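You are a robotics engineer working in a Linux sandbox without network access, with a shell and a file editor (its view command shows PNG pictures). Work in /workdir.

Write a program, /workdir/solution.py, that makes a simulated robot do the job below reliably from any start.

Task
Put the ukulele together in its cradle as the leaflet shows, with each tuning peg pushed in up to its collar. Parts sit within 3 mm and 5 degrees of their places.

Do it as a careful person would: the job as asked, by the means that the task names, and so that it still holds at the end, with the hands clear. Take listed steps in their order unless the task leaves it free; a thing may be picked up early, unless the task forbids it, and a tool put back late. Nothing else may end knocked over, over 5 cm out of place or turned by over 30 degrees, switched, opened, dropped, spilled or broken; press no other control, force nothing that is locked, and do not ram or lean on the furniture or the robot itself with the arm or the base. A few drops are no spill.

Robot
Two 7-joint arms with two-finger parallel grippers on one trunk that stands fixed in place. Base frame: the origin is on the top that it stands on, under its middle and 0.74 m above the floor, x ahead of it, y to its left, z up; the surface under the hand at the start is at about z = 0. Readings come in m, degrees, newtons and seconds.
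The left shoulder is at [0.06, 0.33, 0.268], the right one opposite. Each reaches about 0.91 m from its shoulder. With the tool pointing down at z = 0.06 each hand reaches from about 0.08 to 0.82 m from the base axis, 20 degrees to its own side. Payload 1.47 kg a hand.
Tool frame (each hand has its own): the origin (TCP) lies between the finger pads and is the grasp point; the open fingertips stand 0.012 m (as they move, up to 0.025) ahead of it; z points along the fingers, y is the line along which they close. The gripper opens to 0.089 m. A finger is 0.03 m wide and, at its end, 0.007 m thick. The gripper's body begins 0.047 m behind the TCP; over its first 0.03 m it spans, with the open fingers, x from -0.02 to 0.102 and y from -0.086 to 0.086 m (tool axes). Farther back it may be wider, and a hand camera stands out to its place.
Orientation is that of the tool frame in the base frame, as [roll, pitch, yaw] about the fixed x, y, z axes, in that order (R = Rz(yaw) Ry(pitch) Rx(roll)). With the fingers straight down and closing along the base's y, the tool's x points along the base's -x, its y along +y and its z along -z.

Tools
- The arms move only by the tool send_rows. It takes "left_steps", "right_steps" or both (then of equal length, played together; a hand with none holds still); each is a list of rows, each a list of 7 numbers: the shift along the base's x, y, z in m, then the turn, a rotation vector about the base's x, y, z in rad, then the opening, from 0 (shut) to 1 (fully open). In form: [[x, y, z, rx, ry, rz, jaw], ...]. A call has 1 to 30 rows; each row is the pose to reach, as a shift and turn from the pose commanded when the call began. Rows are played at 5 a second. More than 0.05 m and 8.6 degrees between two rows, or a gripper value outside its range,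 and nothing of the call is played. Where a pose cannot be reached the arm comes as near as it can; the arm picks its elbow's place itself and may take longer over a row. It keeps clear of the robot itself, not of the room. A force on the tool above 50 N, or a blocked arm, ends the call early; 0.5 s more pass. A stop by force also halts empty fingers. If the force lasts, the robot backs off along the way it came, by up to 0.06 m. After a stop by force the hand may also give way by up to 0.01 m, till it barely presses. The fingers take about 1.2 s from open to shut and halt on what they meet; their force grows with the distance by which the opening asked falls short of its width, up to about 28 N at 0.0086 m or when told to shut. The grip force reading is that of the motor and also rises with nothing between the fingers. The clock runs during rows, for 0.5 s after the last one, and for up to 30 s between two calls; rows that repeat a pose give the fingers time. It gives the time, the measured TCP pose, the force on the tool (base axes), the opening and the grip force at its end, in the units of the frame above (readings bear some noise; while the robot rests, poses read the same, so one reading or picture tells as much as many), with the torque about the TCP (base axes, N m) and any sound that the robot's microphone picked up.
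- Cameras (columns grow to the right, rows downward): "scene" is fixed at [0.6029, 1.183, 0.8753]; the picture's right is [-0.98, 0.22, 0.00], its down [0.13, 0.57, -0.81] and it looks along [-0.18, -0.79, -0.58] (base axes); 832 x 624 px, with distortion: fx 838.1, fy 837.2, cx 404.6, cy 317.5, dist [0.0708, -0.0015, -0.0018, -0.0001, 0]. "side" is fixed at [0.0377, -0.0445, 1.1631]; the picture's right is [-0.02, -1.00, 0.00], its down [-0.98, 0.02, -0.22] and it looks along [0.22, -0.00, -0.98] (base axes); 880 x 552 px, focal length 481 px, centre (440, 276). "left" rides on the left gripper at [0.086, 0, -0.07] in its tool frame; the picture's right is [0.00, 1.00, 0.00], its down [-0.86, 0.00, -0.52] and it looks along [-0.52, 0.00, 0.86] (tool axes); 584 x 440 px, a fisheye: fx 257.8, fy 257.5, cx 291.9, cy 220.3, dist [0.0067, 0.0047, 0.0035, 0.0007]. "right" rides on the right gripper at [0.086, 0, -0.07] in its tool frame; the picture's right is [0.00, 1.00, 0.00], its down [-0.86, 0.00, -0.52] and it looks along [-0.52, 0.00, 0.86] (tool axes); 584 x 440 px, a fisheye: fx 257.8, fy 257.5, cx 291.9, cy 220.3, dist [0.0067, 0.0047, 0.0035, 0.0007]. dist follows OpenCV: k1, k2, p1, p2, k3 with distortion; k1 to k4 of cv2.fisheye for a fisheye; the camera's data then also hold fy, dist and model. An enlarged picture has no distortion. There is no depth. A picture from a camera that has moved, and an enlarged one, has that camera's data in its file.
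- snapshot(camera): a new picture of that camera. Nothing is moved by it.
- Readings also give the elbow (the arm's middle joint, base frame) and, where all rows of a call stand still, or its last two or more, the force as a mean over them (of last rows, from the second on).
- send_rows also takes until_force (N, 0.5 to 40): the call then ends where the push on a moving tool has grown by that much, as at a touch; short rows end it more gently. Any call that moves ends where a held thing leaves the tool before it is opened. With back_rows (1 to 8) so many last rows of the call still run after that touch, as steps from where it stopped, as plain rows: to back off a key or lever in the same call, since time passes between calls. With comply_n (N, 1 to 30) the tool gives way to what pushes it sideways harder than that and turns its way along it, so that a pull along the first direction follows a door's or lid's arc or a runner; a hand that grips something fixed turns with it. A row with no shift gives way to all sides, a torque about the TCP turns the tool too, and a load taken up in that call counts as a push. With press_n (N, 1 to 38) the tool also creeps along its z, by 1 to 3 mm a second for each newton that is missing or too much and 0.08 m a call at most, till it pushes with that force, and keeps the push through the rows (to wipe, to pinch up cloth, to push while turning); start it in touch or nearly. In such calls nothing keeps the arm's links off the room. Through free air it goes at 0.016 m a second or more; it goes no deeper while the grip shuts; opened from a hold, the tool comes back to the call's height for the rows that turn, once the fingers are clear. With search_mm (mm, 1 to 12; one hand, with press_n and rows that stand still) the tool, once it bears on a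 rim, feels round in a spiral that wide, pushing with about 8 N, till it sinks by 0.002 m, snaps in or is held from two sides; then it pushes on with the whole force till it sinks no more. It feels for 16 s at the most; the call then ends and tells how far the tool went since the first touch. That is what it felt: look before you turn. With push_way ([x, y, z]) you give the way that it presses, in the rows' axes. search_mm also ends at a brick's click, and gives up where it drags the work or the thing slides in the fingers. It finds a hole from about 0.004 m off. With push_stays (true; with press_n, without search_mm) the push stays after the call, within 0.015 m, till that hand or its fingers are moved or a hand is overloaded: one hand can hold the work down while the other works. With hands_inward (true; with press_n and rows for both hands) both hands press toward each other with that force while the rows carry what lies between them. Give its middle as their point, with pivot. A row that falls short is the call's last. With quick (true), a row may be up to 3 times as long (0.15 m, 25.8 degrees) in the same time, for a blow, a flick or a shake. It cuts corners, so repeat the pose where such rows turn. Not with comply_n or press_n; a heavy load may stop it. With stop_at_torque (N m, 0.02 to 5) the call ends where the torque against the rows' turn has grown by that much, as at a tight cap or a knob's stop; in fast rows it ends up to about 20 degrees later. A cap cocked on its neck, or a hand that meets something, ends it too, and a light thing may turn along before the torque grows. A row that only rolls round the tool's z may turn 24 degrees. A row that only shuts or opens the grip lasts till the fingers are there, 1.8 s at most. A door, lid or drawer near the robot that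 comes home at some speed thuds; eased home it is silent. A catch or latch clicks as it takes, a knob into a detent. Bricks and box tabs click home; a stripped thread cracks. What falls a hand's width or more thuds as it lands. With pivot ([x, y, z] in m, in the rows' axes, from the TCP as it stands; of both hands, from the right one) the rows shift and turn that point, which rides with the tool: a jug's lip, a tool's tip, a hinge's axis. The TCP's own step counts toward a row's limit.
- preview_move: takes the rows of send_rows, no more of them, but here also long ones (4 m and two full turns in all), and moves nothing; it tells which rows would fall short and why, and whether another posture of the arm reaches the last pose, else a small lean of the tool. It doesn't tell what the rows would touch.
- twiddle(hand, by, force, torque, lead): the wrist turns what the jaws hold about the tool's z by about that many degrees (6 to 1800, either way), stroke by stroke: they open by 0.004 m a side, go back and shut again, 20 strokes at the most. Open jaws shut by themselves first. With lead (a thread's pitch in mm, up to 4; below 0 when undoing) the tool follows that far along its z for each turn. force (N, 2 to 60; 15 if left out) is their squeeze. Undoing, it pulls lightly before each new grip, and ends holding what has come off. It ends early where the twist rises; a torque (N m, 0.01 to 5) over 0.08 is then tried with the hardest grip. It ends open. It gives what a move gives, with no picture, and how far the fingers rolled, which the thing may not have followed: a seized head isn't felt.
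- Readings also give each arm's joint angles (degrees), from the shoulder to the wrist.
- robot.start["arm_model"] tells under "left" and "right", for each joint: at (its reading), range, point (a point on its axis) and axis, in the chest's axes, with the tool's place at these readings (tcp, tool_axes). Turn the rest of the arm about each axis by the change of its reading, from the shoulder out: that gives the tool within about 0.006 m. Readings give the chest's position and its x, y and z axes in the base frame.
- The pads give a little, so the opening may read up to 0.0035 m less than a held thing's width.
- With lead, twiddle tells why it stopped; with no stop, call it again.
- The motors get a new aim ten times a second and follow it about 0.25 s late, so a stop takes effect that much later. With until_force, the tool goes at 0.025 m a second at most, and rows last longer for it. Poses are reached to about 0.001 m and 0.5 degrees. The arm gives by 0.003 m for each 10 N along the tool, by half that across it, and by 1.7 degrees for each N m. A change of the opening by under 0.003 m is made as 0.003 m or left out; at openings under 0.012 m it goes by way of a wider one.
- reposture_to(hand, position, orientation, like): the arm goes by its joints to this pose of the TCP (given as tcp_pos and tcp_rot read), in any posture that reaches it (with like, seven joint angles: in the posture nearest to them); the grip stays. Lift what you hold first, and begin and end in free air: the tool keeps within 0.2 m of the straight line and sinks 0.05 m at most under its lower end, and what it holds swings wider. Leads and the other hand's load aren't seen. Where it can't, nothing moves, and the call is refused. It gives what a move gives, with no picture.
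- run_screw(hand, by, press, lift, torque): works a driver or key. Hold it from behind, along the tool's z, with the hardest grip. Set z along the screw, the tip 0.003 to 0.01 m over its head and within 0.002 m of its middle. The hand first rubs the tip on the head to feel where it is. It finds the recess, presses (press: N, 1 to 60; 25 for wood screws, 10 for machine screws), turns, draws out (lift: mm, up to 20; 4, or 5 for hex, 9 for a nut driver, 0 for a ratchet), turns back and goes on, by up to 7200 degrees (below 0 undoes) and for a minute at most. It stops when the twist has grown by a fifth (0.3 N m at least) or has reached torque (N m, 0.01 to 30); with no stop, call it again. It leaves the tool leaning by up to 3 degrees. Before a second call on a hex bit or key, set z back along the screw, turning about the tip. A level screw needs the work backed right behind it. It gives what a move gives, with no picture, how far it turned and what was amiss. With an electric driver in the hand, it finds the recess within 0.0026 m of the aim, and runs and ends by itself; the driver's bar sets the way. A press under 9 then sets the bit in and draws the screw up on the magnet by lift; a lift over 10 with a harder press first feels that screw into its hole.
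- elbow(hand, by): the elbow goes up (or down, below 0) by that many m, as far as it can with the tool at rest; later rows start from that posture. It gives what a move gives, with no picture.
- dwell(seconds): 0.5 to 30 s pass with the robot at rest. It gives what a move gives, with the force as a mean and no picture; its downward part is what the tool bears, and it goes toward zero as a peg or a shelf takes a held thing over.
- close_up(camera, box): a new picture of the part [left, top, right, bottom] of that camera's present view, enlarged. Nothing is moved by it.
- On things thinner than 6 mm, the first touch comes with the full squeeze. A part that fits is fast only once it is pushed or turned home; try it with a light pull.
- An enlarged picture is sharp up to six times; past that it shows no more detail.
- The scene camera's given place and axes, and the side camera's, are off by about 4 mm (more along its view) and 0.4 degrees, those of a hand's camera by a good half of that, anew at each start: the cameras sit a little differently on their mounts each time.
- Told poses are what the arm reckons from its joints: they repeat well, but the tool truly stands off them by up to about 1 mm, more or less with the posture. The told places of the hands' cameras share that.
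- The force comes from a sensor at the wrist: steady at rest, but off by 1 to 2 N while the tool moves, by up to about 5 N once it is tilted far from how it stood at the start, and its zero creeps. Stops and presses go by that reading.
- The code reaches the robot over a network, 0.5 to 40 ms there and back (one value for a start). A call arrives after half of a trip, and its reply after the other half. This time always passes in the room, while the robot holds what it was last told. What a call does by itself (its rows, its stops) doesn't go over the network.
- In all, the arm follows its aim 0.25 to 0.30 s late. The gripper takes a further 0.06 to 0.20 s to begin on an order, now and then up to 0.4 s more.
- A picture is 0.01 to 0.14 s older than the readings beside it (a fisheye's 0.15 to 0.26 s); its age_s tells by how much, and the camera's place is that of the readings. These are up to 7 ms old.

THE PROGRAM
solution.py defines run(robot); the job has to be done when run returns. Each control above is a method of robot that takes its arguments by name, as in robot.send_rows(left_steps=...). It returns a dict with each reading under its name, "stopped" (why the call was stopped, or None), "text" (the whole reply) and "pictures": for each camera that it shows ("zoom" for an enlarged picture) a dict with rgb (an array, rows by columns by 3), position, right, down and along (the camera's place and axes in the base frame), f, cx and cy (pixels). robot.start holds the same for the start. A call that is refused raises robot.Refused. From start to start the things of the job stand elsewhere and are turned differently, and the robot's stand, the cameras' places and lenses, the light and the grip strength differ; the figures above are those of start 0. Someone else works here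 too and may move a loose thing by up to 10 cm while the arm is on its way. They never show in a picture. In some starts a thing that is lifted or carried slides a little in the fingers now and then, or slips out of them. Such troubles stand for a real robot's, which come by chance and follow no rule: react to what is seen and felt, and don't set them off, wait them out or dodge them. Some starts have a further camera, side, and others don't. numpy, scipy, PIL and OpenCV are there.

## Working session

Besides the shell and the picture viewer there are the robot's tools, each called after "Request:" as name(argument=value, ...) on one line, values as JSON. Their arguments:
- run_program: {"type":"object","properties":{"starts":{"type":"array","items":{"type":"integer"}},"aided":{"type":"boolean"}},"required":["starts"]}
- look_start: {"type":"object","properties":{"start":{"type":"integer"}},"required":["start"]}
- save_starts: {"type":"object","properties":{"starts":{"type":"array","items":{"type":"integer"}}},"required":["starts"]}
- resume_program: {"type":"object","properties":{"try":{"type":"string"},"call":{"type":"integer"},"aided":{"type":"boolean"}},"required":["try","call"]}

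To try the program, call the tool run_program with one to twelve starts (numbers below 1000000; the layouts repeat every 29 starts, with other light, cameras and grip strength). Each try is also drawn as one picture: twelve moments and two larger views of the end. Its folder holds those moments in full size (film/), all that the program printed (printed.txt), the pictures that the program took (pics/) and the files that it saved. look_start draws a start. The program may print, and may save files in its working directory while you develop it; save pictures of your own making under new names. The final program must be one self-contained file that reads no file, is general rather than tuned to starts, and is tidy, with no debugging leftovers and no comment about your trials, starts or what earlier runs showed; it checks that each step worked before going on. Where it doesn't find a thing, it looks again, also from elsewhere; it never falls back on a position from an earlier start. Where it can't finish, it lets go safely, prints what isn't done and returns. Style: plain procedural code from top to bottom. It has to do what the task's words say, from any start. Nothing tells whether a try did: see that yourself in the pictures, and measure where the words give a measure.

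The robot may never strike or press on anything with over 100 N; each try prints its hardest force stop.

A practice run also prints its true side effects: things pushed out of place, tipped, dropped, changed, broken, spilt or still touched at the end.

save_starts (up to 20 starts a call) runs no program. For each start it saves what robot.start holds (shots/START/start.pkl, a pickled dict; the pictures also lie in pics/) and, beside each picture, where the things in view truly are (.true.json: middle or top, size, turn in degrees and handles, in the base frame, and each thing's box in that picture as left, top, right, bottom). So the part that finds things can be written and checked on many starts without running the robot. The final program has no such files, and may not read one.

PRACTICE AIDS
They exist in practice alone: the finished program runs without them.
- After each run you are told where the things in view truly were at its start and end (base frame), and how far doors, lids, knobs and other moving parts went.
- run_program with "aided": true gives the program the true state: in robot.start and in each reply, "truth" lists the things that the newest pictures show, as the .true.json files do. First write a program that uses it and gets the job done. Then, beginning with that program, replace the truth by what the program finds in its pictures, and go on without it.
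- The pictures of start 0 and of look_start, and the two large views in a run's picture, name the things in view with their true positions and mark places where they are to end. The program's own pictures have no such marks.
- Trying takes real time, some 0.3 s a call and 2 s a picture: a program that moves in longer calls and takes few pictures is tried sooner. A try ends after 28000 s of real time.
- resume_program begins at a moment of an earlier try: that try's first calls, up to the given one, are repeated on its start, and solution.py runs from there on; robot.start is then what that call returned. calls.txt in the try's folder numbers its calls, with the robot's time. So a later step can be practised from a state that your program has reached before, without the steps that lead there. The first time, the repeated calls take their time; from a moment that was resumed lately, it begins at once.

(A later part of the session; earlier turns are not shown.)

```bash
cd /workdir && wc -l src/*.py dev/*.py && cat dev/build.sh && cat src/a_base.py src/b_shape.py
```

```text
    90 src/a_base.py
    80 src/b_shape.py
   122 src/c_parts.py
    52 src/c_parts2.py
   159 src/d_fit.py
   142 src/d_look.py
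    52 src/e_arm.py
   106 src/f_room.py
   129 src/g_move.py
    83 src/h_survey.py
   163 src/i_plan.py
   151 src/j_pick.py
    61 src/k_fit.py
    53 src/m_run.py
    54 dev/ba.py
    26 dev/c1.py
    10 dev/c2.py
    73 dev/cam.py
    12 dev/d7.py
    32 dev/e1.py
    46 dev/e2.py
    31 dev/e3.py
    37 dev/e4.py
    22 dev/live.py
    65 dev/logger.py
    26 dev/m1.py
    76 dev/m2.py
    14 dev/m3.py
    37 dev/m4.py
    86 dev/mfit.py
    41 dev/mini.py
    77 dev/mock.py
    27 dev/show.py
    25 dev/t7.py
    23 dev/t8.py
    19 dev/t9.py
    17 dev/tab.py
  2319 total
#!/bin/bash
# build.sh [final]: concatenates src/ into solution.py; the dev build keeps dbg lines and adds the logger
cd /workdir
if [ "$1" = final ]; then cat src/*.py | grep -vE '^\s*dbg(_show)?\(' > solution.py; else cat src/*.py dev/logger.py > solution.py; fi
python3 -m py_compile solution.py && rm -rf __pycache__ && wc -l solution.py
"""Assemble the ukulele kit in its cradle, in the order of the leaflet.

Parts are found in hand-camera pictures and located by fitting their edges.
Each one is gripped, measured again in the fingers together with its seat,
fed in under force control and checked afterwards.
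Poses are 4x4 matrices in metres; the shapes of the parts are given in mm.
"""
import functools
import itertools
from types import SimpleNamespace as Record

import cv2
import numpy as np
from scipy.interpolate import CubicSpline
from scipy.optimize import least_squares
from scipy.spatial import ConvexHull
from scipy.spatial.distance import cdist
from scipy.spatial.transform import Rotation

MM = 0.001
DEG = np.pi / 180
UP = np.array([0.0, 0.0, 1.0])
HANDS = ("left", "right")


# ---------------------------------------------------------------- poses

def shift(x=0.0, y=0.0, z=0.0):
    pose = np.eye(4)
    pose[:3, 3] = x, y, z
    return pose


def shift_mm(x=0.0, y=0.0, z=0.0):
    return shift(x * MM, y * MM, z * MM)


def turn(axis, degrees):
    pose = np.eye(4)
    i, j = {"x": (1, 2), "y": (2, 0), "z": (0, 1)}[axis]
    pose[i, i] = pose[j, j] = np.cos(degrees * DEG)
    pose[j, i] = np.sin(degrees * DEG)
    pose[i, j] = -pose[j, i]
    return pose


def inv(pose):
    back = np.eye(4)
    back[:3, :3] = pose[:3, :3].T
    back[:3, 3] = -pose[:3, 3] @ pose[:3, :3]
    return back


def apply(pose, points):
    return np.asarray(points, float) @ pose[:3, :3].T + pose[:3, 3]


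def norm(vectors):
    return np.linalg.norm(vectors, axis=-1)


def unit(vectors):
    return np.asarray(vectors, float) / (norm(vectors)[..., None] + 1e-12)


def nudged(pose, step):
    """The pose after a shift and a turn about its own origin, in base axes."""
    new = pose.copy()
    new[:3, :3] = Rotation.from_rotvec(step[3:]).as_matrix() @ pose[:3, :3]
    new[:3, 3] += step[:3]
    return new


def step_between(start, end):
    """The shift and rotation vector that nudge start to end."""
    spin = Rotation.from_matrix(end[:3, :3] @ start[:3, :3].T).as_rotvec()
    return np.concatenate([end[:3, 3] - start[:3, 3], spin])


def gap(start, end):
    """Distance in mm and angle in degrees between two poses."""
    step = step_between(start, end)
    return norm(step[:3]) / MM, norm(step[3:]) / DEG


def spread(mm, degrees):
    """Standard deviations of a pose; each argument is one number or three."""
    return np.concatenate([np.ones(3) * mm * MM, np.ones(3) * degrees * DEG])


# ---------------------------------------------------------------- shapes

def solid(points, drawn=True):
    """A convex piece: its edges (ends and face normals), its face planes and points on its skin."""
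    points = np.array(points, float) * MM
    hull = ConvexHull(points)
    edges, skin = [], [points]
    for face, neighbours in enumerate(hull.neighbors):
        triangle = points[hull.simplices[face]]
        count = int(np.ptp(triangle, axis=0).max() / (2 * MM)) + 1
        i, j = np.triu_indices(count + 1)
        skin.append(np.c_[i, j - i, count - j] @ triangle / count)
        for corner, other in enumerate(neighbours):
            first, second = hull.equations[[face, other], :3]
            if drawn and other > face and first @ second < 0.9995:
                edges.append([*np.delete(triangle, corner, axis=0), first, second, 0])
    return Record(edges=edges, solids=[np.unique(hull.equations.round(7), axis=0)], skin=skin)


def line(points, normal=UP, closed=True, light=0):
    """Edges in a face, as of a marking or a hole; light is 1 if their left side is the lighter, -1 if the right."""
    points = np.array(points, float) * MM
    pairs = list(zip(points, np.roll(points, -1, axis=0)))[:None if closed else -1]
    return Record(edges=[[a, b, normal, normal, light] for a, b in pairs], solids=[], skin=[points])


def corners(xs, ys, zs):
    return list(itertools.product(xs, ys, zs))


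def block(xs, ys, zs, drawn=True):
    return solid(corners(xs, ys, zs), drawn)


def both(half, middle=0.0):
    return middle - half, middle + half


def at_height(points, z):
    return [(x, y, z) for x, y in points]


def rectangle(xs, ys, z):
    return at_height([(xs[0], ys[0]), (xs[1], ys[0]), (xs[1], ys[1]), (xs[0], ys[1])], z)


def circle(radius, centre, axis=2, sides=24):
    angles = np.arange(sides) * 2 * np.pi / sides
    flat = np.c_[radius * np.cos(angles), radius * np.sin(angles), np.zeros(sides)]
    return list(np.roll(flat, axis + 1, axis=1) + centre)


def turned(profile, centre=(0, 0, 0), axis=2, sides=20, drawn=True):
    """A convex piece as from a lathe; the profile lists (radius, place along the axis)."""
    rims = [circle(radius, centre + along * np.eye(3)[axis], axis, sides) for radius, along in profile]
    return solid(np.vstack(rims), drawn)


def thinned(points, spacing):
    return points[np.unique(np.round(points / spacing).astype(int), axis=0, return_index=True)[1]]


def model_of(pieces, spacing=1.0):
    """Join pieces into a model: points along all edges, the solids that hide them, and a skin of points."""
    samples = []
    for a, b, first, second, light in (edge for piece in pieces for edge in piece.edges):
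        count = max(1, int(norm(b - a) / (spacing * MM)))
        traits = [unit(b - a), first, second, light * np.cross(first, unit(b - a))]
        samples += [[a + share * (b - a), *traits] for share in (np.arange(count) + 0.5) / count]
    point, way, first, second, lighter = np.array(samples, float).reshape(-1, 5, 3).transpose(1, 0, 2)
    bend = np.sum(first * second, axis=1)
    skin = np.vstack([points for piece in pieces for points in piece.skin])
    box = np.c_[np.vstack([np.eye(3), -np.eye(3)]), np.r_[-skin.max(axis=0), skin.min(axis=0)]]
    rarity = np.sum(np.abs(way @ way[::3].T) > 0.9, axis=1, initial=1) ** -0.6
    return Record(point=point, way=way, weight=rarity * len(rarity) / (rarity.sum() + 1e-9), first=first, second=second, lighter=lighter,
                  smooth=(bend > 0.8) & (bend < 0.9999), box=box, hull=skin[ConvexHull(skin).vertices],
                  solids=[planes for piece in pieces for planes in piece.solids],
                  skin=np.vstack([thinned(skin, 2.5 * MM), thinned(point, 1.5 * MM)]))
```

```bash
cd /workdir && cat src/c_parts.py src/c_parts2.py
```

```text
# ---------------------------------------------------------------- the kit
# In each model x is the long axis and z = 0 the top face (for a peg, its axis).

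HALF_OUTLINE = np.array([
    (-119.5, 0.0), (-116.3, 23.9), (-105.6, 47.8), (-89.4, 65.8), (-69.8, 76.9), (-48.0, 80.9),
    (-25.7, 76.9), (-9.2, 68.2), (1.1, 59.4), (12.4, 51.5), (25.0, 48.9), (38.0, 50.9),
    (52.1, 57.6), (69.0, 60.8), (86.1, 58.3), (102.7, 49.4), (114.2, 37.5), (120.0, 27.1)])


def outline(inset=0.0, count=200):
    """The outline of body and soundboard, clockwise from one end of the flat front to the other."""
    knots = np.vstack([HALF_OUTLINE[:0:-1] * [1, -1], HALF_OUTLINE])
    lengths = np.r_[0, np.cumsum(norm(np.diff(knots, axis=0)))]
    curve, along = CubicSpline(lengths, knots), np.linspace(0, lengths[-1], count)
    points = curve(along) + inset * unit(curve(along, 1))[:, ::-1] * [1, -1]
    return np.minimum(points, [120 - inset, np.inf])


def pin(x, y, height):
    return turned([(3.1, 0), (3.1, height - 1.9), (1.7, height)], (x, y, 0), sides=16)


def body_model():
    mortise = [(120, 26), (120, 8.03), (104.1, 13.42), (104.1, -13.42), (120, -8.03), (120, -26)]
    neck_block = [(115, 22), (96.1, 22), (96.1, -22), (115, -22)]
    pocket = np.array([(-30.7, 72), (-30.7, 53.8), (-25.06, 53.8), (-25.06, 64.3),
                       (-14.33, 64.3), (-14.33, 53.8), (-8.7, 53.8), (-8.7, 61)])
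    rim = outline(), outline(3.54)[2:-2], mortise, neck_block
    pieces = [line(at_height(points, 0), closed=False) for points in rim]
    pieces += [line(at_height(pocket * [1, side], -3), closed=False) for side in both(1)]
    pieces += [block((-30.7, -8.7), (54 * side, 68 * side), (-49, -3), False) for side in both(1)]
    pieces += [block((96.1, 120), both(22), (-49, 0), False), line(rectangle((-139.5, 132), both(99.8), -53.1))]
    wall = np.stack([outline(0.2, 33), outline(3.5, 33)], axis=1)
    for stretch in np.concatenate([wall[:-1], wall[1:]], axis=1):
        pieces.append(solid(at_height(stretch, 0) + at_height(stretch, -52), False))
    return model_of(pieces, 2)


def cradle_model():
    """The cradle, in the frame of the body that it holds."""
    pieces = [block((-139.5, 132), both(100), (-60, -52)), block((132, 270), both(32), (-60, -52)),
              block((243, 268), both(31.5), (-53, -22))]
    return model_of(pieces + [block((243, 268), (19 * side, 32 * side), (-53, -4)) for side in both(1)], 2)


def board_model():
    pieces = [line(at_height(outline(inset), 0), light=light) for inset, light in ((0.83, 1), (2.87, -1))]
    pieces += [line(circle(23, (45.16, 0, 0), sides=72), light=-1)] + [pin(-51.65, y, 8.4) for y in both(28)]
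    edge = outline(0, 33)[16:]
    for pair in zip(edge[:-1], edge[1:]):
        strip = np.vstack([pair, np.multiply(pair, [1, -1])])
        pieces.append(solid(at_height(strip, 0) + at_height(strip, -3.3) + at_height(strip * 0.95, -10), False))
    return model_of(pieces, 2)


def neck_model():
    pieces = [solid(corners([0], both(7.76), (-39.3, -3.4)) + corners([-16], both(13.1), (-39.3, -3.4))),
              solid(corners([0], both(22), (-9.4, 0)) + corners([172.3], both(18), (-9.4, 0))),
              solid(corners([179.1], both(17.8), (-16.2, 0)) + corners([191.4], both(28.05), (-24.5, -6.3))),
              block((191.4, 289), both(28.05), (-24.5, -6.3)), pin(20.64, 0, 5.8), pin(128.35, 0, 5.8),
              solid(corners((0, 179), both(17.5), [-9]) + corners((0, 179), both(9), [-22]), False),
              block((0.2, 22), both(14), (-43, -9), False)]
    for side in both(1):
        pieces.append(line(rectangle((200, 277), (8.1 * side, 17.9 * side), -6.3)))
        pieces += [line(circle(3.9, (x, 28.05 * side, -14.5), axis=1), (0, side, 0)) for x in (216.4, 261.2)]
    return model_of(pieces, 1.5)


def fretboard_model():
    pieces = [solid(corners([-101.2], both(22.76), (-5.4, 0)) + corners([101], both(17.94), (-5.4, 0)))]
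    pieces += [line(circle(3.5, (x, 0, 0)), light=-1) for x in (-50.67, 57.64)]
    for fret, side in itertools.product(range(1, 15), both(1)):
        x = 101.06 - 345.26 * (1 - 2 ** (-fret / 12)) + 0.84 * side
        pieces.append(line(corners([x], both(18.7 - 0.022 * x), [0.6]), closed=False, light=side))
    return model_of(pieces, 2)


def ring_model():
    pieces = [turned([(28.8, -4), (28.8, 0)], sides=72), turned([(22.5, -12), (22.5, -4)], sides=72)]
    inlay = (18.2, 0), (21.0, -1), (22.45, 1), (25.0, -1), (26.45, 1)
    return model_of(pieces + [line(circle(radius, (0, 0, 0), sides=72), light=light) for radius, light in inlay], 2)


def bridge_model():
    pieces = [block(both(35.9), both(11.8), (-9, 0)), line(rectangle(both(20), both(2.3), 0), light=-1)]
    return model_of(pieces + [line(circle(3.5, (x, 0, 0)), light=-1) for x in both(28)])


def bar_model(length, width):
    return model_of([block(both(length / 2), both(width / 2), (-16, 0))])


def peg_model():
    button = []
    for a, b in itertools.product(np.linspace(0, np.pi / 2, 4), repeat=2):
        x, y, z = 4.06 * (np.array([np.cos(a) * np.cos(b), np.sin(a) * np.cos(b), np.sin(b)]) - 1)
        button += corners(both(9.53 + x, -18.5), both(10.56 + y), both(4.55 + z))
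    profiles = [(3.96, -10), (3.96, -4)], [(3.96, -5), (5.7, -3.06), (5.7, 0)], [(3.48, -1), (3.48, 24.5), (1.67, 26.5)]
    return model_of([solid(button)] + [turned(profile, axis=0) for profile in profiles], 0.7)


def rack_model():
    pieces = [block(both(70), both(45), (-4.5, 0))]
    for x, y in itertools.product(both(40), both(28)):
        pieces += [block(both(4.9, x - 18.8), both(4.9, y), (-2, 10.7)),
                   block(both(5.9, x + 14.2), both(7, y), (-2, 11.6))]
        pieces += [block(both(5.9, x + 14.2), both(1.85, y + cheek), (-2, 17.3)) for cheek in both(6.05)]
    return model_of(pieces, 1.5)


def holder_model():
    slots = [line(rectangle(xs, both(half), 0), light=-1) for xs, half in (((-56, -15), 2.7), ((16, 55), 3.6))]
    return model_of([block(both(59.5), both(9), (-12, 0))] + slots, 1.5)


def leaflet_model():
    """The leaflet's sloping face; it leans back toward y from its foot on the x axis."""
    face = [(-210, 153, 265), (-210, 0, 0), (210, 0, 0), (210, 153, 265)]
    return model_of([line(face, unit([0, -265, 153]), closed=False),
                     solid(face + corners(both(210), [193], [0]), False)], 4)


# Colours as (middle, width) of log red/green, log green/blue and log brightness, against the table's.
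MAHOGANY = (0.52, 0.38, 0.1), (0.17, 0.2, 0.6)
ROSEWOOD = (0.21, 0.18, -0.3), (0.1, 0.12, 0.7)
SPRUCE = (0.26, 0.5, 0.6), (0.1, 0.18, 0.4)
WHITE = (0.1, 0.17, 0.95), (0.1, 0.13, 0.35)
BLACK = (0.04, 0.04, -1.0), (0.12, 0.14, 0.4)
SHEEN = (0.06, 0.06, -0.15), (0.1, 0.12, 0.6)
TABLE = (0.0, 0.0, -0.1), (0.07, 0.08, 0.6)

ONE_WAY = [np.eye(4)]
TWO_WAYS = [np.eye(4), turn("z", 180)]
FOUR_WAYS = TWO_WAYS + [turn("x", 180), turn("y", 180)]


def lying(height, roll=0):
    return shift_mm(z=height) @ turn("x", roll)


def kind_of(model, colours, patch, lies, twins=ONE_WAY):
    """A kind of thing: its colours and where they show, how it may lie, and the turns that leave it the same."""
    middle = (model.skin.min(axis=0) + model.skin.max(axis=0)) / 2
    twins = [shift(*middle) @ twin @ shift(*-middle) for twin in twins]
    return Record(model=model, colours=colours, patch=np.array(patch, float) * MM, lies=lies, twins=twins,
                  middle=middle, hull=model.hull,
                  size=np.ptp(model.skin, axis=0).max())


def bar_kind(length, width, colours):
    patch = corners(np.linspace(-0.42, 0.42, 9) * length, [0], [-8])
    return kind_of(bar_model(length, width), colours, patch, [lying(16), lying(width / 2, 90)], FOUR_WAYS)


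KINDS = {
    "leaflet": kind_of(leaflet_model(), [WHITE], corners(range(-200, 201, 10), [8], [14]), [lying(0)]),
    "body": kind_of(body_model(), [MAHOGANY], at_height(outline(22, 40), 0), [lying(60)]),
    "soundboard": kind_of(board_model(), [SPRUCE], at_height(outline(14, 40), 0), [lying(20)]),
    "neck": kind_of(neck_model(), [MAHOGANY], corners(range(5, 285, 10), [0], [0]), [lying(48)]),
    "fretboard": kind_of(fretboard_model(), [ROSEWOOD], corners(range(-95, 96, 7), both(10), [0]), [lying(14)]),
    "rack": kind_of(rack_model(), [SPRUCE], corners(range(-60, 61, 12), (-41, 0, 41), [0]), [lying(4.5)]),
    "holder": kind_of(holder_model(), [SPRUCE], corners(range(-55, 56, 10), both(6), [0]), [lying(12)], TWO_WAYS),
    "rosette": kind_of(ring_model(), [ROSEWOOD], circle(23.7, (0, 0, 0)), [lying(12)],
                       [turn("z", angle) for angle in range(0, 360, 15)]),
    "bridge": kind_of(bridge_model(), [ROSEWOOD], corners(range(-30, 31, 6), both(7.5), [0]), [lying(9)], TWO_WAYS),
    "brace": bar_kind(128, 10, [SPRUCE]),
    "peg": kind_of(peg_model(), [WHITE], corners((-23, -18, -14), (-5, 0, 5), [0]), [lying(14)],
                   [np.eye(4), turn("x", 180)]),
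    "saddle": bar_kind(39, 4, [WHITE]),
    "string guide": bar_kind(36, 6, [BLACK, SHEEN]),
}
CRADLE = cradle_model()
```

```bash
cd /workdir && cat src/d_fit.py src/d_look.py
```

```text
# ---------------------------------------------------------------- fitting edges

def pixels(view, points):
    """Where base-frame points lie in an undistorted picture."""
    local = apply(inv(view.pose), points)
    return view.f * local[..., :2] / np.maximum(local[..., 2:], 1e-4) + view.centre


def in_picture(view, spots, margin=2):
    size = np.array(view.image.shape[1::-1])
    return np.all((spots > margin) & (spots < size - 1 - margin), axis=-1)


def colours_at(image, spots):
    spots = spots.astype(np.float32)
    return cv2.remap(image, spots[..., 0], spots[..., 1], cv2.INTER_LINEAR, borderMode=cv2.BORDER_REPLICATE)


def pierces(planes, eye, points):
    """Which lines from the points to the eye pass through a convex solid."""
    height = points @ planes[:, :3].T + planes[:, 3] + 0.05 * MM
    slope = (eye - points) @ planes[:, :3].T
    crossing = -height / np.where(slope == 0, 1e-12, slope)
    enters = np.where(slope < 0, crossing, 0).max(axis=1, initial=0)
    return enters < np.where(slope >= 0, crossing, 1).min(axis=1, initial=1)


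def hidden_by(screens, eye, points):
    """Which of the points are hidden from the eye by the screens, each a model with its pose."""
    hidden = np.zeros(len(points), bool)
    for model, pose in screens:
        own_eye, own_points = apply(inv(pose), eye), apply(inv(pose), points)
        near = np.flatnonzero(pierces(model.box, own_eye, own_points))
        for planes in model.solids if len(near) else []:
            if np.max(planes[:, :3] @ own_eye + planes[:, 3]) > 0:
                hidden[near] |= pierces(planes, own_eye, own_points[near])
    return hidden


def visible_edges(model, pose, view, screens=()):
    """Indices of the model's edge points that the view should show."""
    eye = view.pose[:3, 3]
    sight = unit(apply(inv(pose), eye) - model.point)
    first, second = np.sum(sight * model.first, axis=1), np.sum(sight * model.second, axis=1)
    shown = np.where(model.smooth, first * second < 0, np.maximum(first, second) > 0.03)
    shown &= np.abs(np.sum(sight * model.way, axis=1)) < 0.97
    points = apply(pose, model.point)
    index = np.flatnonzero(shown & in_picture(view, pixels(view, points), 4))
    return index[~hidden_by([(model, pose), *view.screens, *screens], eye, points[index])]


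def find_edges(model, pose, view, index, reach):
    """Search across the model's edges, up to reach metres to either side.

    Gives the edge points, the direction in which each was searched, how far that
    way the picture's edge lies, how clear it is (0 to 1) and the size of a pixel.
    """
    points = apply(pose, model.point[index])
    ways = model.way[index] @ pose[:3, :3].T
    across = unit(np.cross(ways, points - view.pose[:3, 3]))
    spots = pixels(view, points)
    tangent = unit(pixels(view, points + ways * 1e-4) - spots)
    normal = tangent[:, ::-1] * [1, -1]
    pixel = 1e-4 / (np.sum((pixels(view, points + across * 1e-4) - spots) * normal, axis=1) + 1e-9)
    span = max(reach / np.median(np.abs(pixel)), 2.5)
    stride = max(0.7, span / 24)
    steps = np.arange(-int(span / stride) - 2, int(span / stride) + 3) * stride
    lanes = spots[:, None] + steps[None, :, None] * normal[:, None]
    profile = sum(colours_at(view.image, lanes + side * tangent[:, None]) for side in (-2, -1, 0, 1, 2)) / 5
    change = profile[:, 2:] - profile[:, :-2]
    lighter = np.sum((model.lighter[index] @ pose[:3, :3].T) * across, axis=1) * pixel
    contrast = norm(change) * (lighter[:, None] * change.sum(axis=2) >= 0)
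    before, peak, after = contrast[:, :-2], contrast[:, 1:-1], contrast[:, 2:]
    clarity = np.where((peak >= before) & (peak > after), peak ** 2 / (peak ** 2 + view.grain ** 2), 0)
    merit = clarity * peak ** 0.25 * np.exp(-1.5 * (steps[2:-2] / span) ** 2)
    best = np.arange(len(index)), merit.argmax(axis=1)
    curve = np.minimum(before[best] - 2 * peak[best] + after[best], -1e-6)
    fine = np.clip(0.5 * (before[best] - after[best]) / curve, -1, 1)
    return points, across, (steps[2:-2][best[1]] + fine * stride) * pixel, clarity[best], np.abs(pixel)


def edge_equations(model, pose, view, index, reach):
    """Weighted linear equations for the nudge that lays the model on the picture's edges."""
    points, across, offset, clarity, pixel = find_edges(model, pose, view, index, reach)
    scale = np.maximum(0.3 * reach, 0.6 * pixel)
    weight = clarity / np.sqrt(1 + (offset / scale) ** 4) / (2 * scale)
    rows = np.c_[across, np.cross(points - pose[:3, 3], across)]
    return rows * weight[:, None], offset * weight


def edge_score(model, pose, views, screens=()):
    """The share of the model's visible edges that the pictures confirm; edges of a rare direction count more."""
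    confirmed, expected = 0.0, 0.0
    for view in views:
        index = visible_edges(model, pose, view, screens)
        if len(index):
            _, _, offset, clarity, pixel = find_edges(model, pose, view, index, 0.5 * MM)
            confirmed += model.weight[index] @ (clarity * np.exp(-(offset / np.maximum(0.4 * MM, 1.1 * pixel)) ** 2))
            expected += model.weight[index].sum()
    return confirmed / max(expected, 40)


def fit(model, guess, views, doubt, reach=1.5, screens=(), axes=None, start=None):
    """Refine a pose on the pictures' edges; gives the pose and its edge score.

    doubt is the spread of the guess, along the base's axes or those of the pose axes.
    """
    frame = np.eye(3) if axes is None else axes[:3, :3]
    belief = np.kron(np.eye(2), frame.T) / doubt[:, None]
    pose = guess if start is None else start
    for radius in np.geomspace(reach, 0.35, 2 + int(np.log2(reach / 0.35) * 1.5)) * MM:
        shown = [(view, visible_edges(model, pose, view, screens)) for view in views]
        for _ in range(3):
            system = [edge_equations(model, pose, view, index, radius) for view, index in shown if len(index)]
            system.append((belief, belief @ step_between(pose, guess)))
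            rows, sides = (np.concatenate(column) for column in zip(*system))
            pose = nudged(pose, np.linalg.lstsq(rows, sides, rcond=None)[0])
    return pose, edge_score(model, pose, views, screens)


def edge_field(colours):
    """For each pixel a complex number: twice the angle of the colour gradient, and its clarity from 0 to 1."""
    down, right = np.gradient(np.log(colours + 4), axis=(0, 1))
    doubled = (right + 1j * down) ** 2
    return doubled.sum(axis=2) / (np.abs(doubled).sum(axis=2) + 0.03 ** 2)


def rough_fit(model, guess, views, doubt, screens=(), axes=None, rounds=12):
    """Search the poses round a guess for one whose edges run along the pictures'; gives it with its score."""
    chance, probes = np.random.default_rng(0), []
    for view in views:
        index = visible_edges(model, guess, view, screens)
        if len(index) > 20:
            running = np.cumsum(model.weight[index])
            index = index[np.searchsorted(running, np.linspace(0, running[-1], 80))]
        shrink = max(1, round(0.7 * MM * view.f / norm(apply(guess, model.point.mean(axis=0)) - view.pose[:3, 3])))
        if shrink not in view.fields:
            small = cv2.GaussianBlur(view.image, (0, 0), shrink - 0.6)[::shrink, ::shrink]
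            view.fields[shrink] = edge_field(small) * view.open[::shrink, ::shrink]
        probes.append((view, shrink, np.vstack([model.point[index], model.point[index] + 1e-4 * model.way[index]])))
    frame = np.kron(np.eye(2), np.eye(3) if axes is None else axes[:3, :3])
    steps = np.zeros((10, 6))
    for reach in np.geomspace(1.2, 0.2, rounds):
        jumps = chance.normal(size=(140, 6)) * (chance.random((140, 6)) < 0.5) * chance.uniform(0.3, 1, (140, 1))
        steps = np.vstack([steps, np.repeat(steps, 14, axis=0) + reach * jumps])
        nudges = (steps * doubt) @ frame.T
        turns = Rotation.from_rotvec(nudges[:, 3:]).as_matrix() @ guess[:3, :3]
        scores = np.zeros(len(steps))
        for view, shrink, points in probes:
            moved = points @ turns.transpose(0, 2, 1) + (guess[:3, 3] + nudges[:, :3])[:, None]
            spots, ahead = np.split(pixels(view, moved) / shrink, 2, axis=1)
            tangent, field = (ahead - spots) @ [1, 1j] + 1e-12, view.fields[shrink]
            columns, rows = np.clip(spots + 0.5, 0, np.array(field.shape[::-1]) - 1).astype(int).transpose(2, 0, 1)
            scores -= (field[rows, columns] * tangent.conj() / tangent).real.sum(axis=1)
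        scores = scores / max(60, sum(len(probe[2]) / 2 for probe in probes)) - 0.005 * norm(steps) ** 2
        steps = steps[np.argsort(-scores)[:10]]
    return nudged(guess, frame @ (steps[0] * doubt)), scores.max()


# ---------------------------------------------------------------- finding things

def tint(colours):
    red, green, blue = np.moveaxis(np.log(colours + 4), -1, 0)
    return np.stack([red - green, green - blue, (red + green + blue) / 3], axis=-1)


def table_tint(image):
    tints = tint(image[::4, ::4]).reshape(-1, 3)
    return np.median(tints[(np.abs(tints[:, 0] + tints[:, 1]) < 0.3) & (tints[:, 2] < 5.1)], axis=0)


def likeness(view, colours, colour):
    middle, width = np.float32(colour)
    return np.exp(-0.5 * np.sum(((tint(colours) - view.table - middle) / width) ** 2, axis=-1))


def laid_flat(view, height, cell):
    """The picture as it falls on a level plane: the grid's corner, its colours, and which cells it shows."""
    eye, (rows, columns) = view.pose[:3, 3], view.image.shape[:2]
    lens = np.array([[view.f, 0, view.centre[0]], [0, view.f, view.centre[1]], [0, 0, 1]]) @ view.pose[:3, :3].T
    rays = np.array(corners((0, columns), (0, rows), [1])) @ np.linalg.inv(lens).T
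    ends = eye[:2] + (eye[2] - height) * np.clip(rays[:, :2] / np.maximum(-rays[:, 2:], 0.01), -0.9, 0.9)
    corner, size = ends.min(axis=0), (np.ptp(ends, axis=0) / cell + 9).astype(int).tolist()
    plane = lens @ np.c_[np.eye(3)[:, :2] * cell, [*corner, height] - eye]
    image = cv2.GaussianBlur(view.image, (0, 0), max(0.3, 0.6 * cell * view.f / (eye[2] - height)))
    flags = cv2.INTER_LINEAR | cv2.WARP_INVERSE_MAP
    seen = cv2.warpPerspective(view.open, plane, size, flags=flags)
    return corner, cv2.warpPerspective(image, plane, size, flags=flags, borderMode=cv2.BORDER_REPLICATE), seen


def plan_of(kind, lie):
    """A thing's plan view in complex numbers: its height, edge points with their weights, and its coloured patch.

    Beyond the thing's ends the weights are reversed, since its long edges must stop there.
    """
    model = kind.model
    first, second = model.first @ lie[2, :3], model.second @ lie[2, :3]
    edge, way = apply(lie, model.point), model.way @ lie[:3, :3].T
    shown = np.where(model.smooth, first * second < 1e-6, np.maximum(first, second) > 0.1) & (np.abs(way[:, 2]) < 0.7)
    height = np.median(edge[shown, 2])
    shown &= np.abs(edge[:, 2] - height) < 8 * MM
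    edge, way, patch = edge[shown, :2] @ [1, 1j], way[shown, :2] @ [1, 1j], apply(lie, kind.patch)[:, :2] @ [1, 1j]
    running = np.cumsum(np.sum(np.abs((way[:, None] / way).real) > 0.9, axis=1) ** -0.6)
    chosen = np.searchsorted(running, np.linspace(0, running[-1], 48, endpoint=False))
    lengthwise = chosen[np.abs(way[chosen].real) > 0.95][::2]
    beyond = [end + 1j * edge[lengthwise].imag for end in (edge.real.min() - 6 * MM, edge.real.max() + 6 * MM)]
    weights = np.r_[-way[chosen] ** 2, np.full(2 * len(lengthwise), 0.7)] / len(chosen)
    return height, np.concatenate([edge[chosen], *beyond]), weights, patch


def sightings(kind, lie, view):
    """Likely poses of a thing that lies so, from the match of its plan view with one picture, as (merit, pose)."""
    height, edge, weights, patch = plan_of(kind, lie)
    cell, anchor = np.clip(kind.size / 90, 1.3 * MM, 3 * MM), patch[len(patch) // 2]
    corner, colours, seen = laid_flat(view, height, cell)
    border = int((1.3 * kind.size + 6 * MM) / cell)
    field = np.pad(seen * edge_field(colours), border)
    alike = np.pad(np.max([likeness(view, colours, colour) for colour in kind.colours], axis=0), border)
    promise = (alike * np.minimum(cv2.blur(np.abs(field), (border // 5, border // 5)), 0.4)).ravel()
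    seeds = np.flatnonzero(promise > 0.1)
    best, angle = np.zeros(alike.size, np.float32), np.zeros(alike.size)
    upright = sum((lie @ twin @ inv(lie))[2, 2] > 0.9 for twin in kind.twins)
    for yaw in np.arange(0, 360 / upright, np.clip(cell / kind.size * 200, 2, 7.5)):
        spin = np.exp(1j * yaw * DEG)
        steps = [np.round((places - anchor) * spin / cell) for places in (patch[::2], edge)]
        inside, rim = [(step.imag * alike.shape[1] + step.real).astype(int) for step in steps]
        stencil = np.conj(weights * spin ** 2).astype(np.complex64)
        tried = seeds[(field.take(seeds[:, None] + rim[::5]) @ stencil[::5]).real > 0.04]
        merit = (field.take(tried[:, None] + rim) @ stencil).real + 0.5 * alike.take(tried[:, None] + inside).mean(axis=1)
        better = merit > best[tried]
        best[tried[better]], angle[tried[better]] = merit[better], yaw
    peaks = np.flatnonzero((best == cv2.dilate(best.reshape(alike.shape), np.ones((7, 7))).ravel()) & (best > 0.55))
    places = corner + cell * (np.c_[peaks % alike.shape[1], peaks // alike.shape[1]] - border)
    return [(best[peak], shift(*place) @ turn("z", angle[peak]) @ shift(-anchor.real, -anchor.imag) @ lie)
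            for peak, place in zip(peaks, places)]


def views_of(point, views, screens):
    """The views that show a point, the closest first."""
    showing = [view for view in views if in_picture(view, pixels(view, point), 12)
               and not hidden_by([*view.screens, *screens], view.pose[:3, 3], point[None])[0]]
    return sorted(showing, key=lambda view: norm(point - view.pose[:3, 3]) / view.f)


def colour_score(kind, pose, views):
    """How well each of the thing's colours shows in the view that suits it best."""
    patches = [(view, colours_at(view.image, pixels(view, apply(pose, kind.patch))[None])) for view in views]
    return np.prod([max(likeness(view, patch, colour).mean() for view, patch in patches) for colour in kind.colours])


def unexplained(view, screens):
    """The view with the edges of known things struck out."""
    rest = view.open.copy()
    for model, pose in screens:
        index = visible_edges(model, pose, view, [screen for screen in screens if screen[1] is not pose])
        columns, rows = np.round(pixels(view, apply(pose, model.point[index]))).astype(int).T
        rest[rows, columns] = 0
    return Record(**{**vars(view), "open": cv2.erode(rest, np.ones((5, 5))), "fields": {}})


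def search(kind, views, screens, floors=(0,), tries=60):
    """The places where the pictures may show a thing of this kind, best first, as (score, pose)."""
    views = [unexplained(view, screens) for view in views]
    seen = [(merit, pose, view) for view in views for lie in kind.lies for floor in floors
            for merit, pose in sightings(kind, shift_mm(z=floor) @ lie, view)]
    checked, found = [], []
    for _, pose, view in sorted(seen, key=lambda entry: -entry[0]):
        patch = apply(pose, kind.patch)
        top = np.r_[patch.mean(axis=0)[:2], patch[:, 2].max() + 3 * MM]
        if len(checked) == tries or any(np.abs(patch - other).max() < 3 * MM for other in checked):
            continue
        if views_of(top, [view], screens):
            checked.append(patch)
            near = views_of(top, views, screens)
            pose, score = rough_fit(kind.model, pose, near[:4], spread((3, 3, 5), (8, 8, 3)), screens, rounds=8)
            sunk = max(0, -apply(pose, kind.hull)[:, 2].min() / MM - 3)
            found.append((score * (min(len(near), 3) / 3 * colour_score(kind, pose, near)) ** 0.25 - 0.03 * sunk, pose))
    distinct = []
    for score, pose in sorted(found, key=lambda entry: -entry[0]):
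        if all(norm(apply(pose, kind.middle) - apply(other, kind.middle)) > 18 * MM for _, other in distinct):
            distinct.append((score, pose))
    return distinct


def calibrate(model, guess, views):
    """The correction of a hand camera's mount, and the pose of the model, on which its views agree."""
    doubt, sights = spread(4, (1, 1, 1.5)), []
    for view in views:
        pose = fit(model, guess, [view], doubt, start=rough_fit(model, guess, [view], doubt, rounds=25)[0])[0]
        rows = edge_equations(model, pose, view, visible_edges(model, pose, view), 0.5 * MM)[0]
        sights.append((view, pose, rows))

    def misfit(unknown):
        mount, pose = nudged(np.eye(4), unknown[:6]), nudged(guess, unknown[6:])
        errors = [rows @ step_between(seen, view.pose @ inv(view.told @ mount) @ pose) for view, seen, rows in sights]
        return np.concatenate([*errors, unknown / np.r_[spread(3, 0.3), spread((9, 9, 1), (0.1, 0.1, 3))]])

    unknown = least_squares(misfit, np.zeros(12), x_scale=1e-3, loss="soft_l1").x
    return nudged(np.eye(4), unknown[:6]), nudged(guess, unknown[6:])
```

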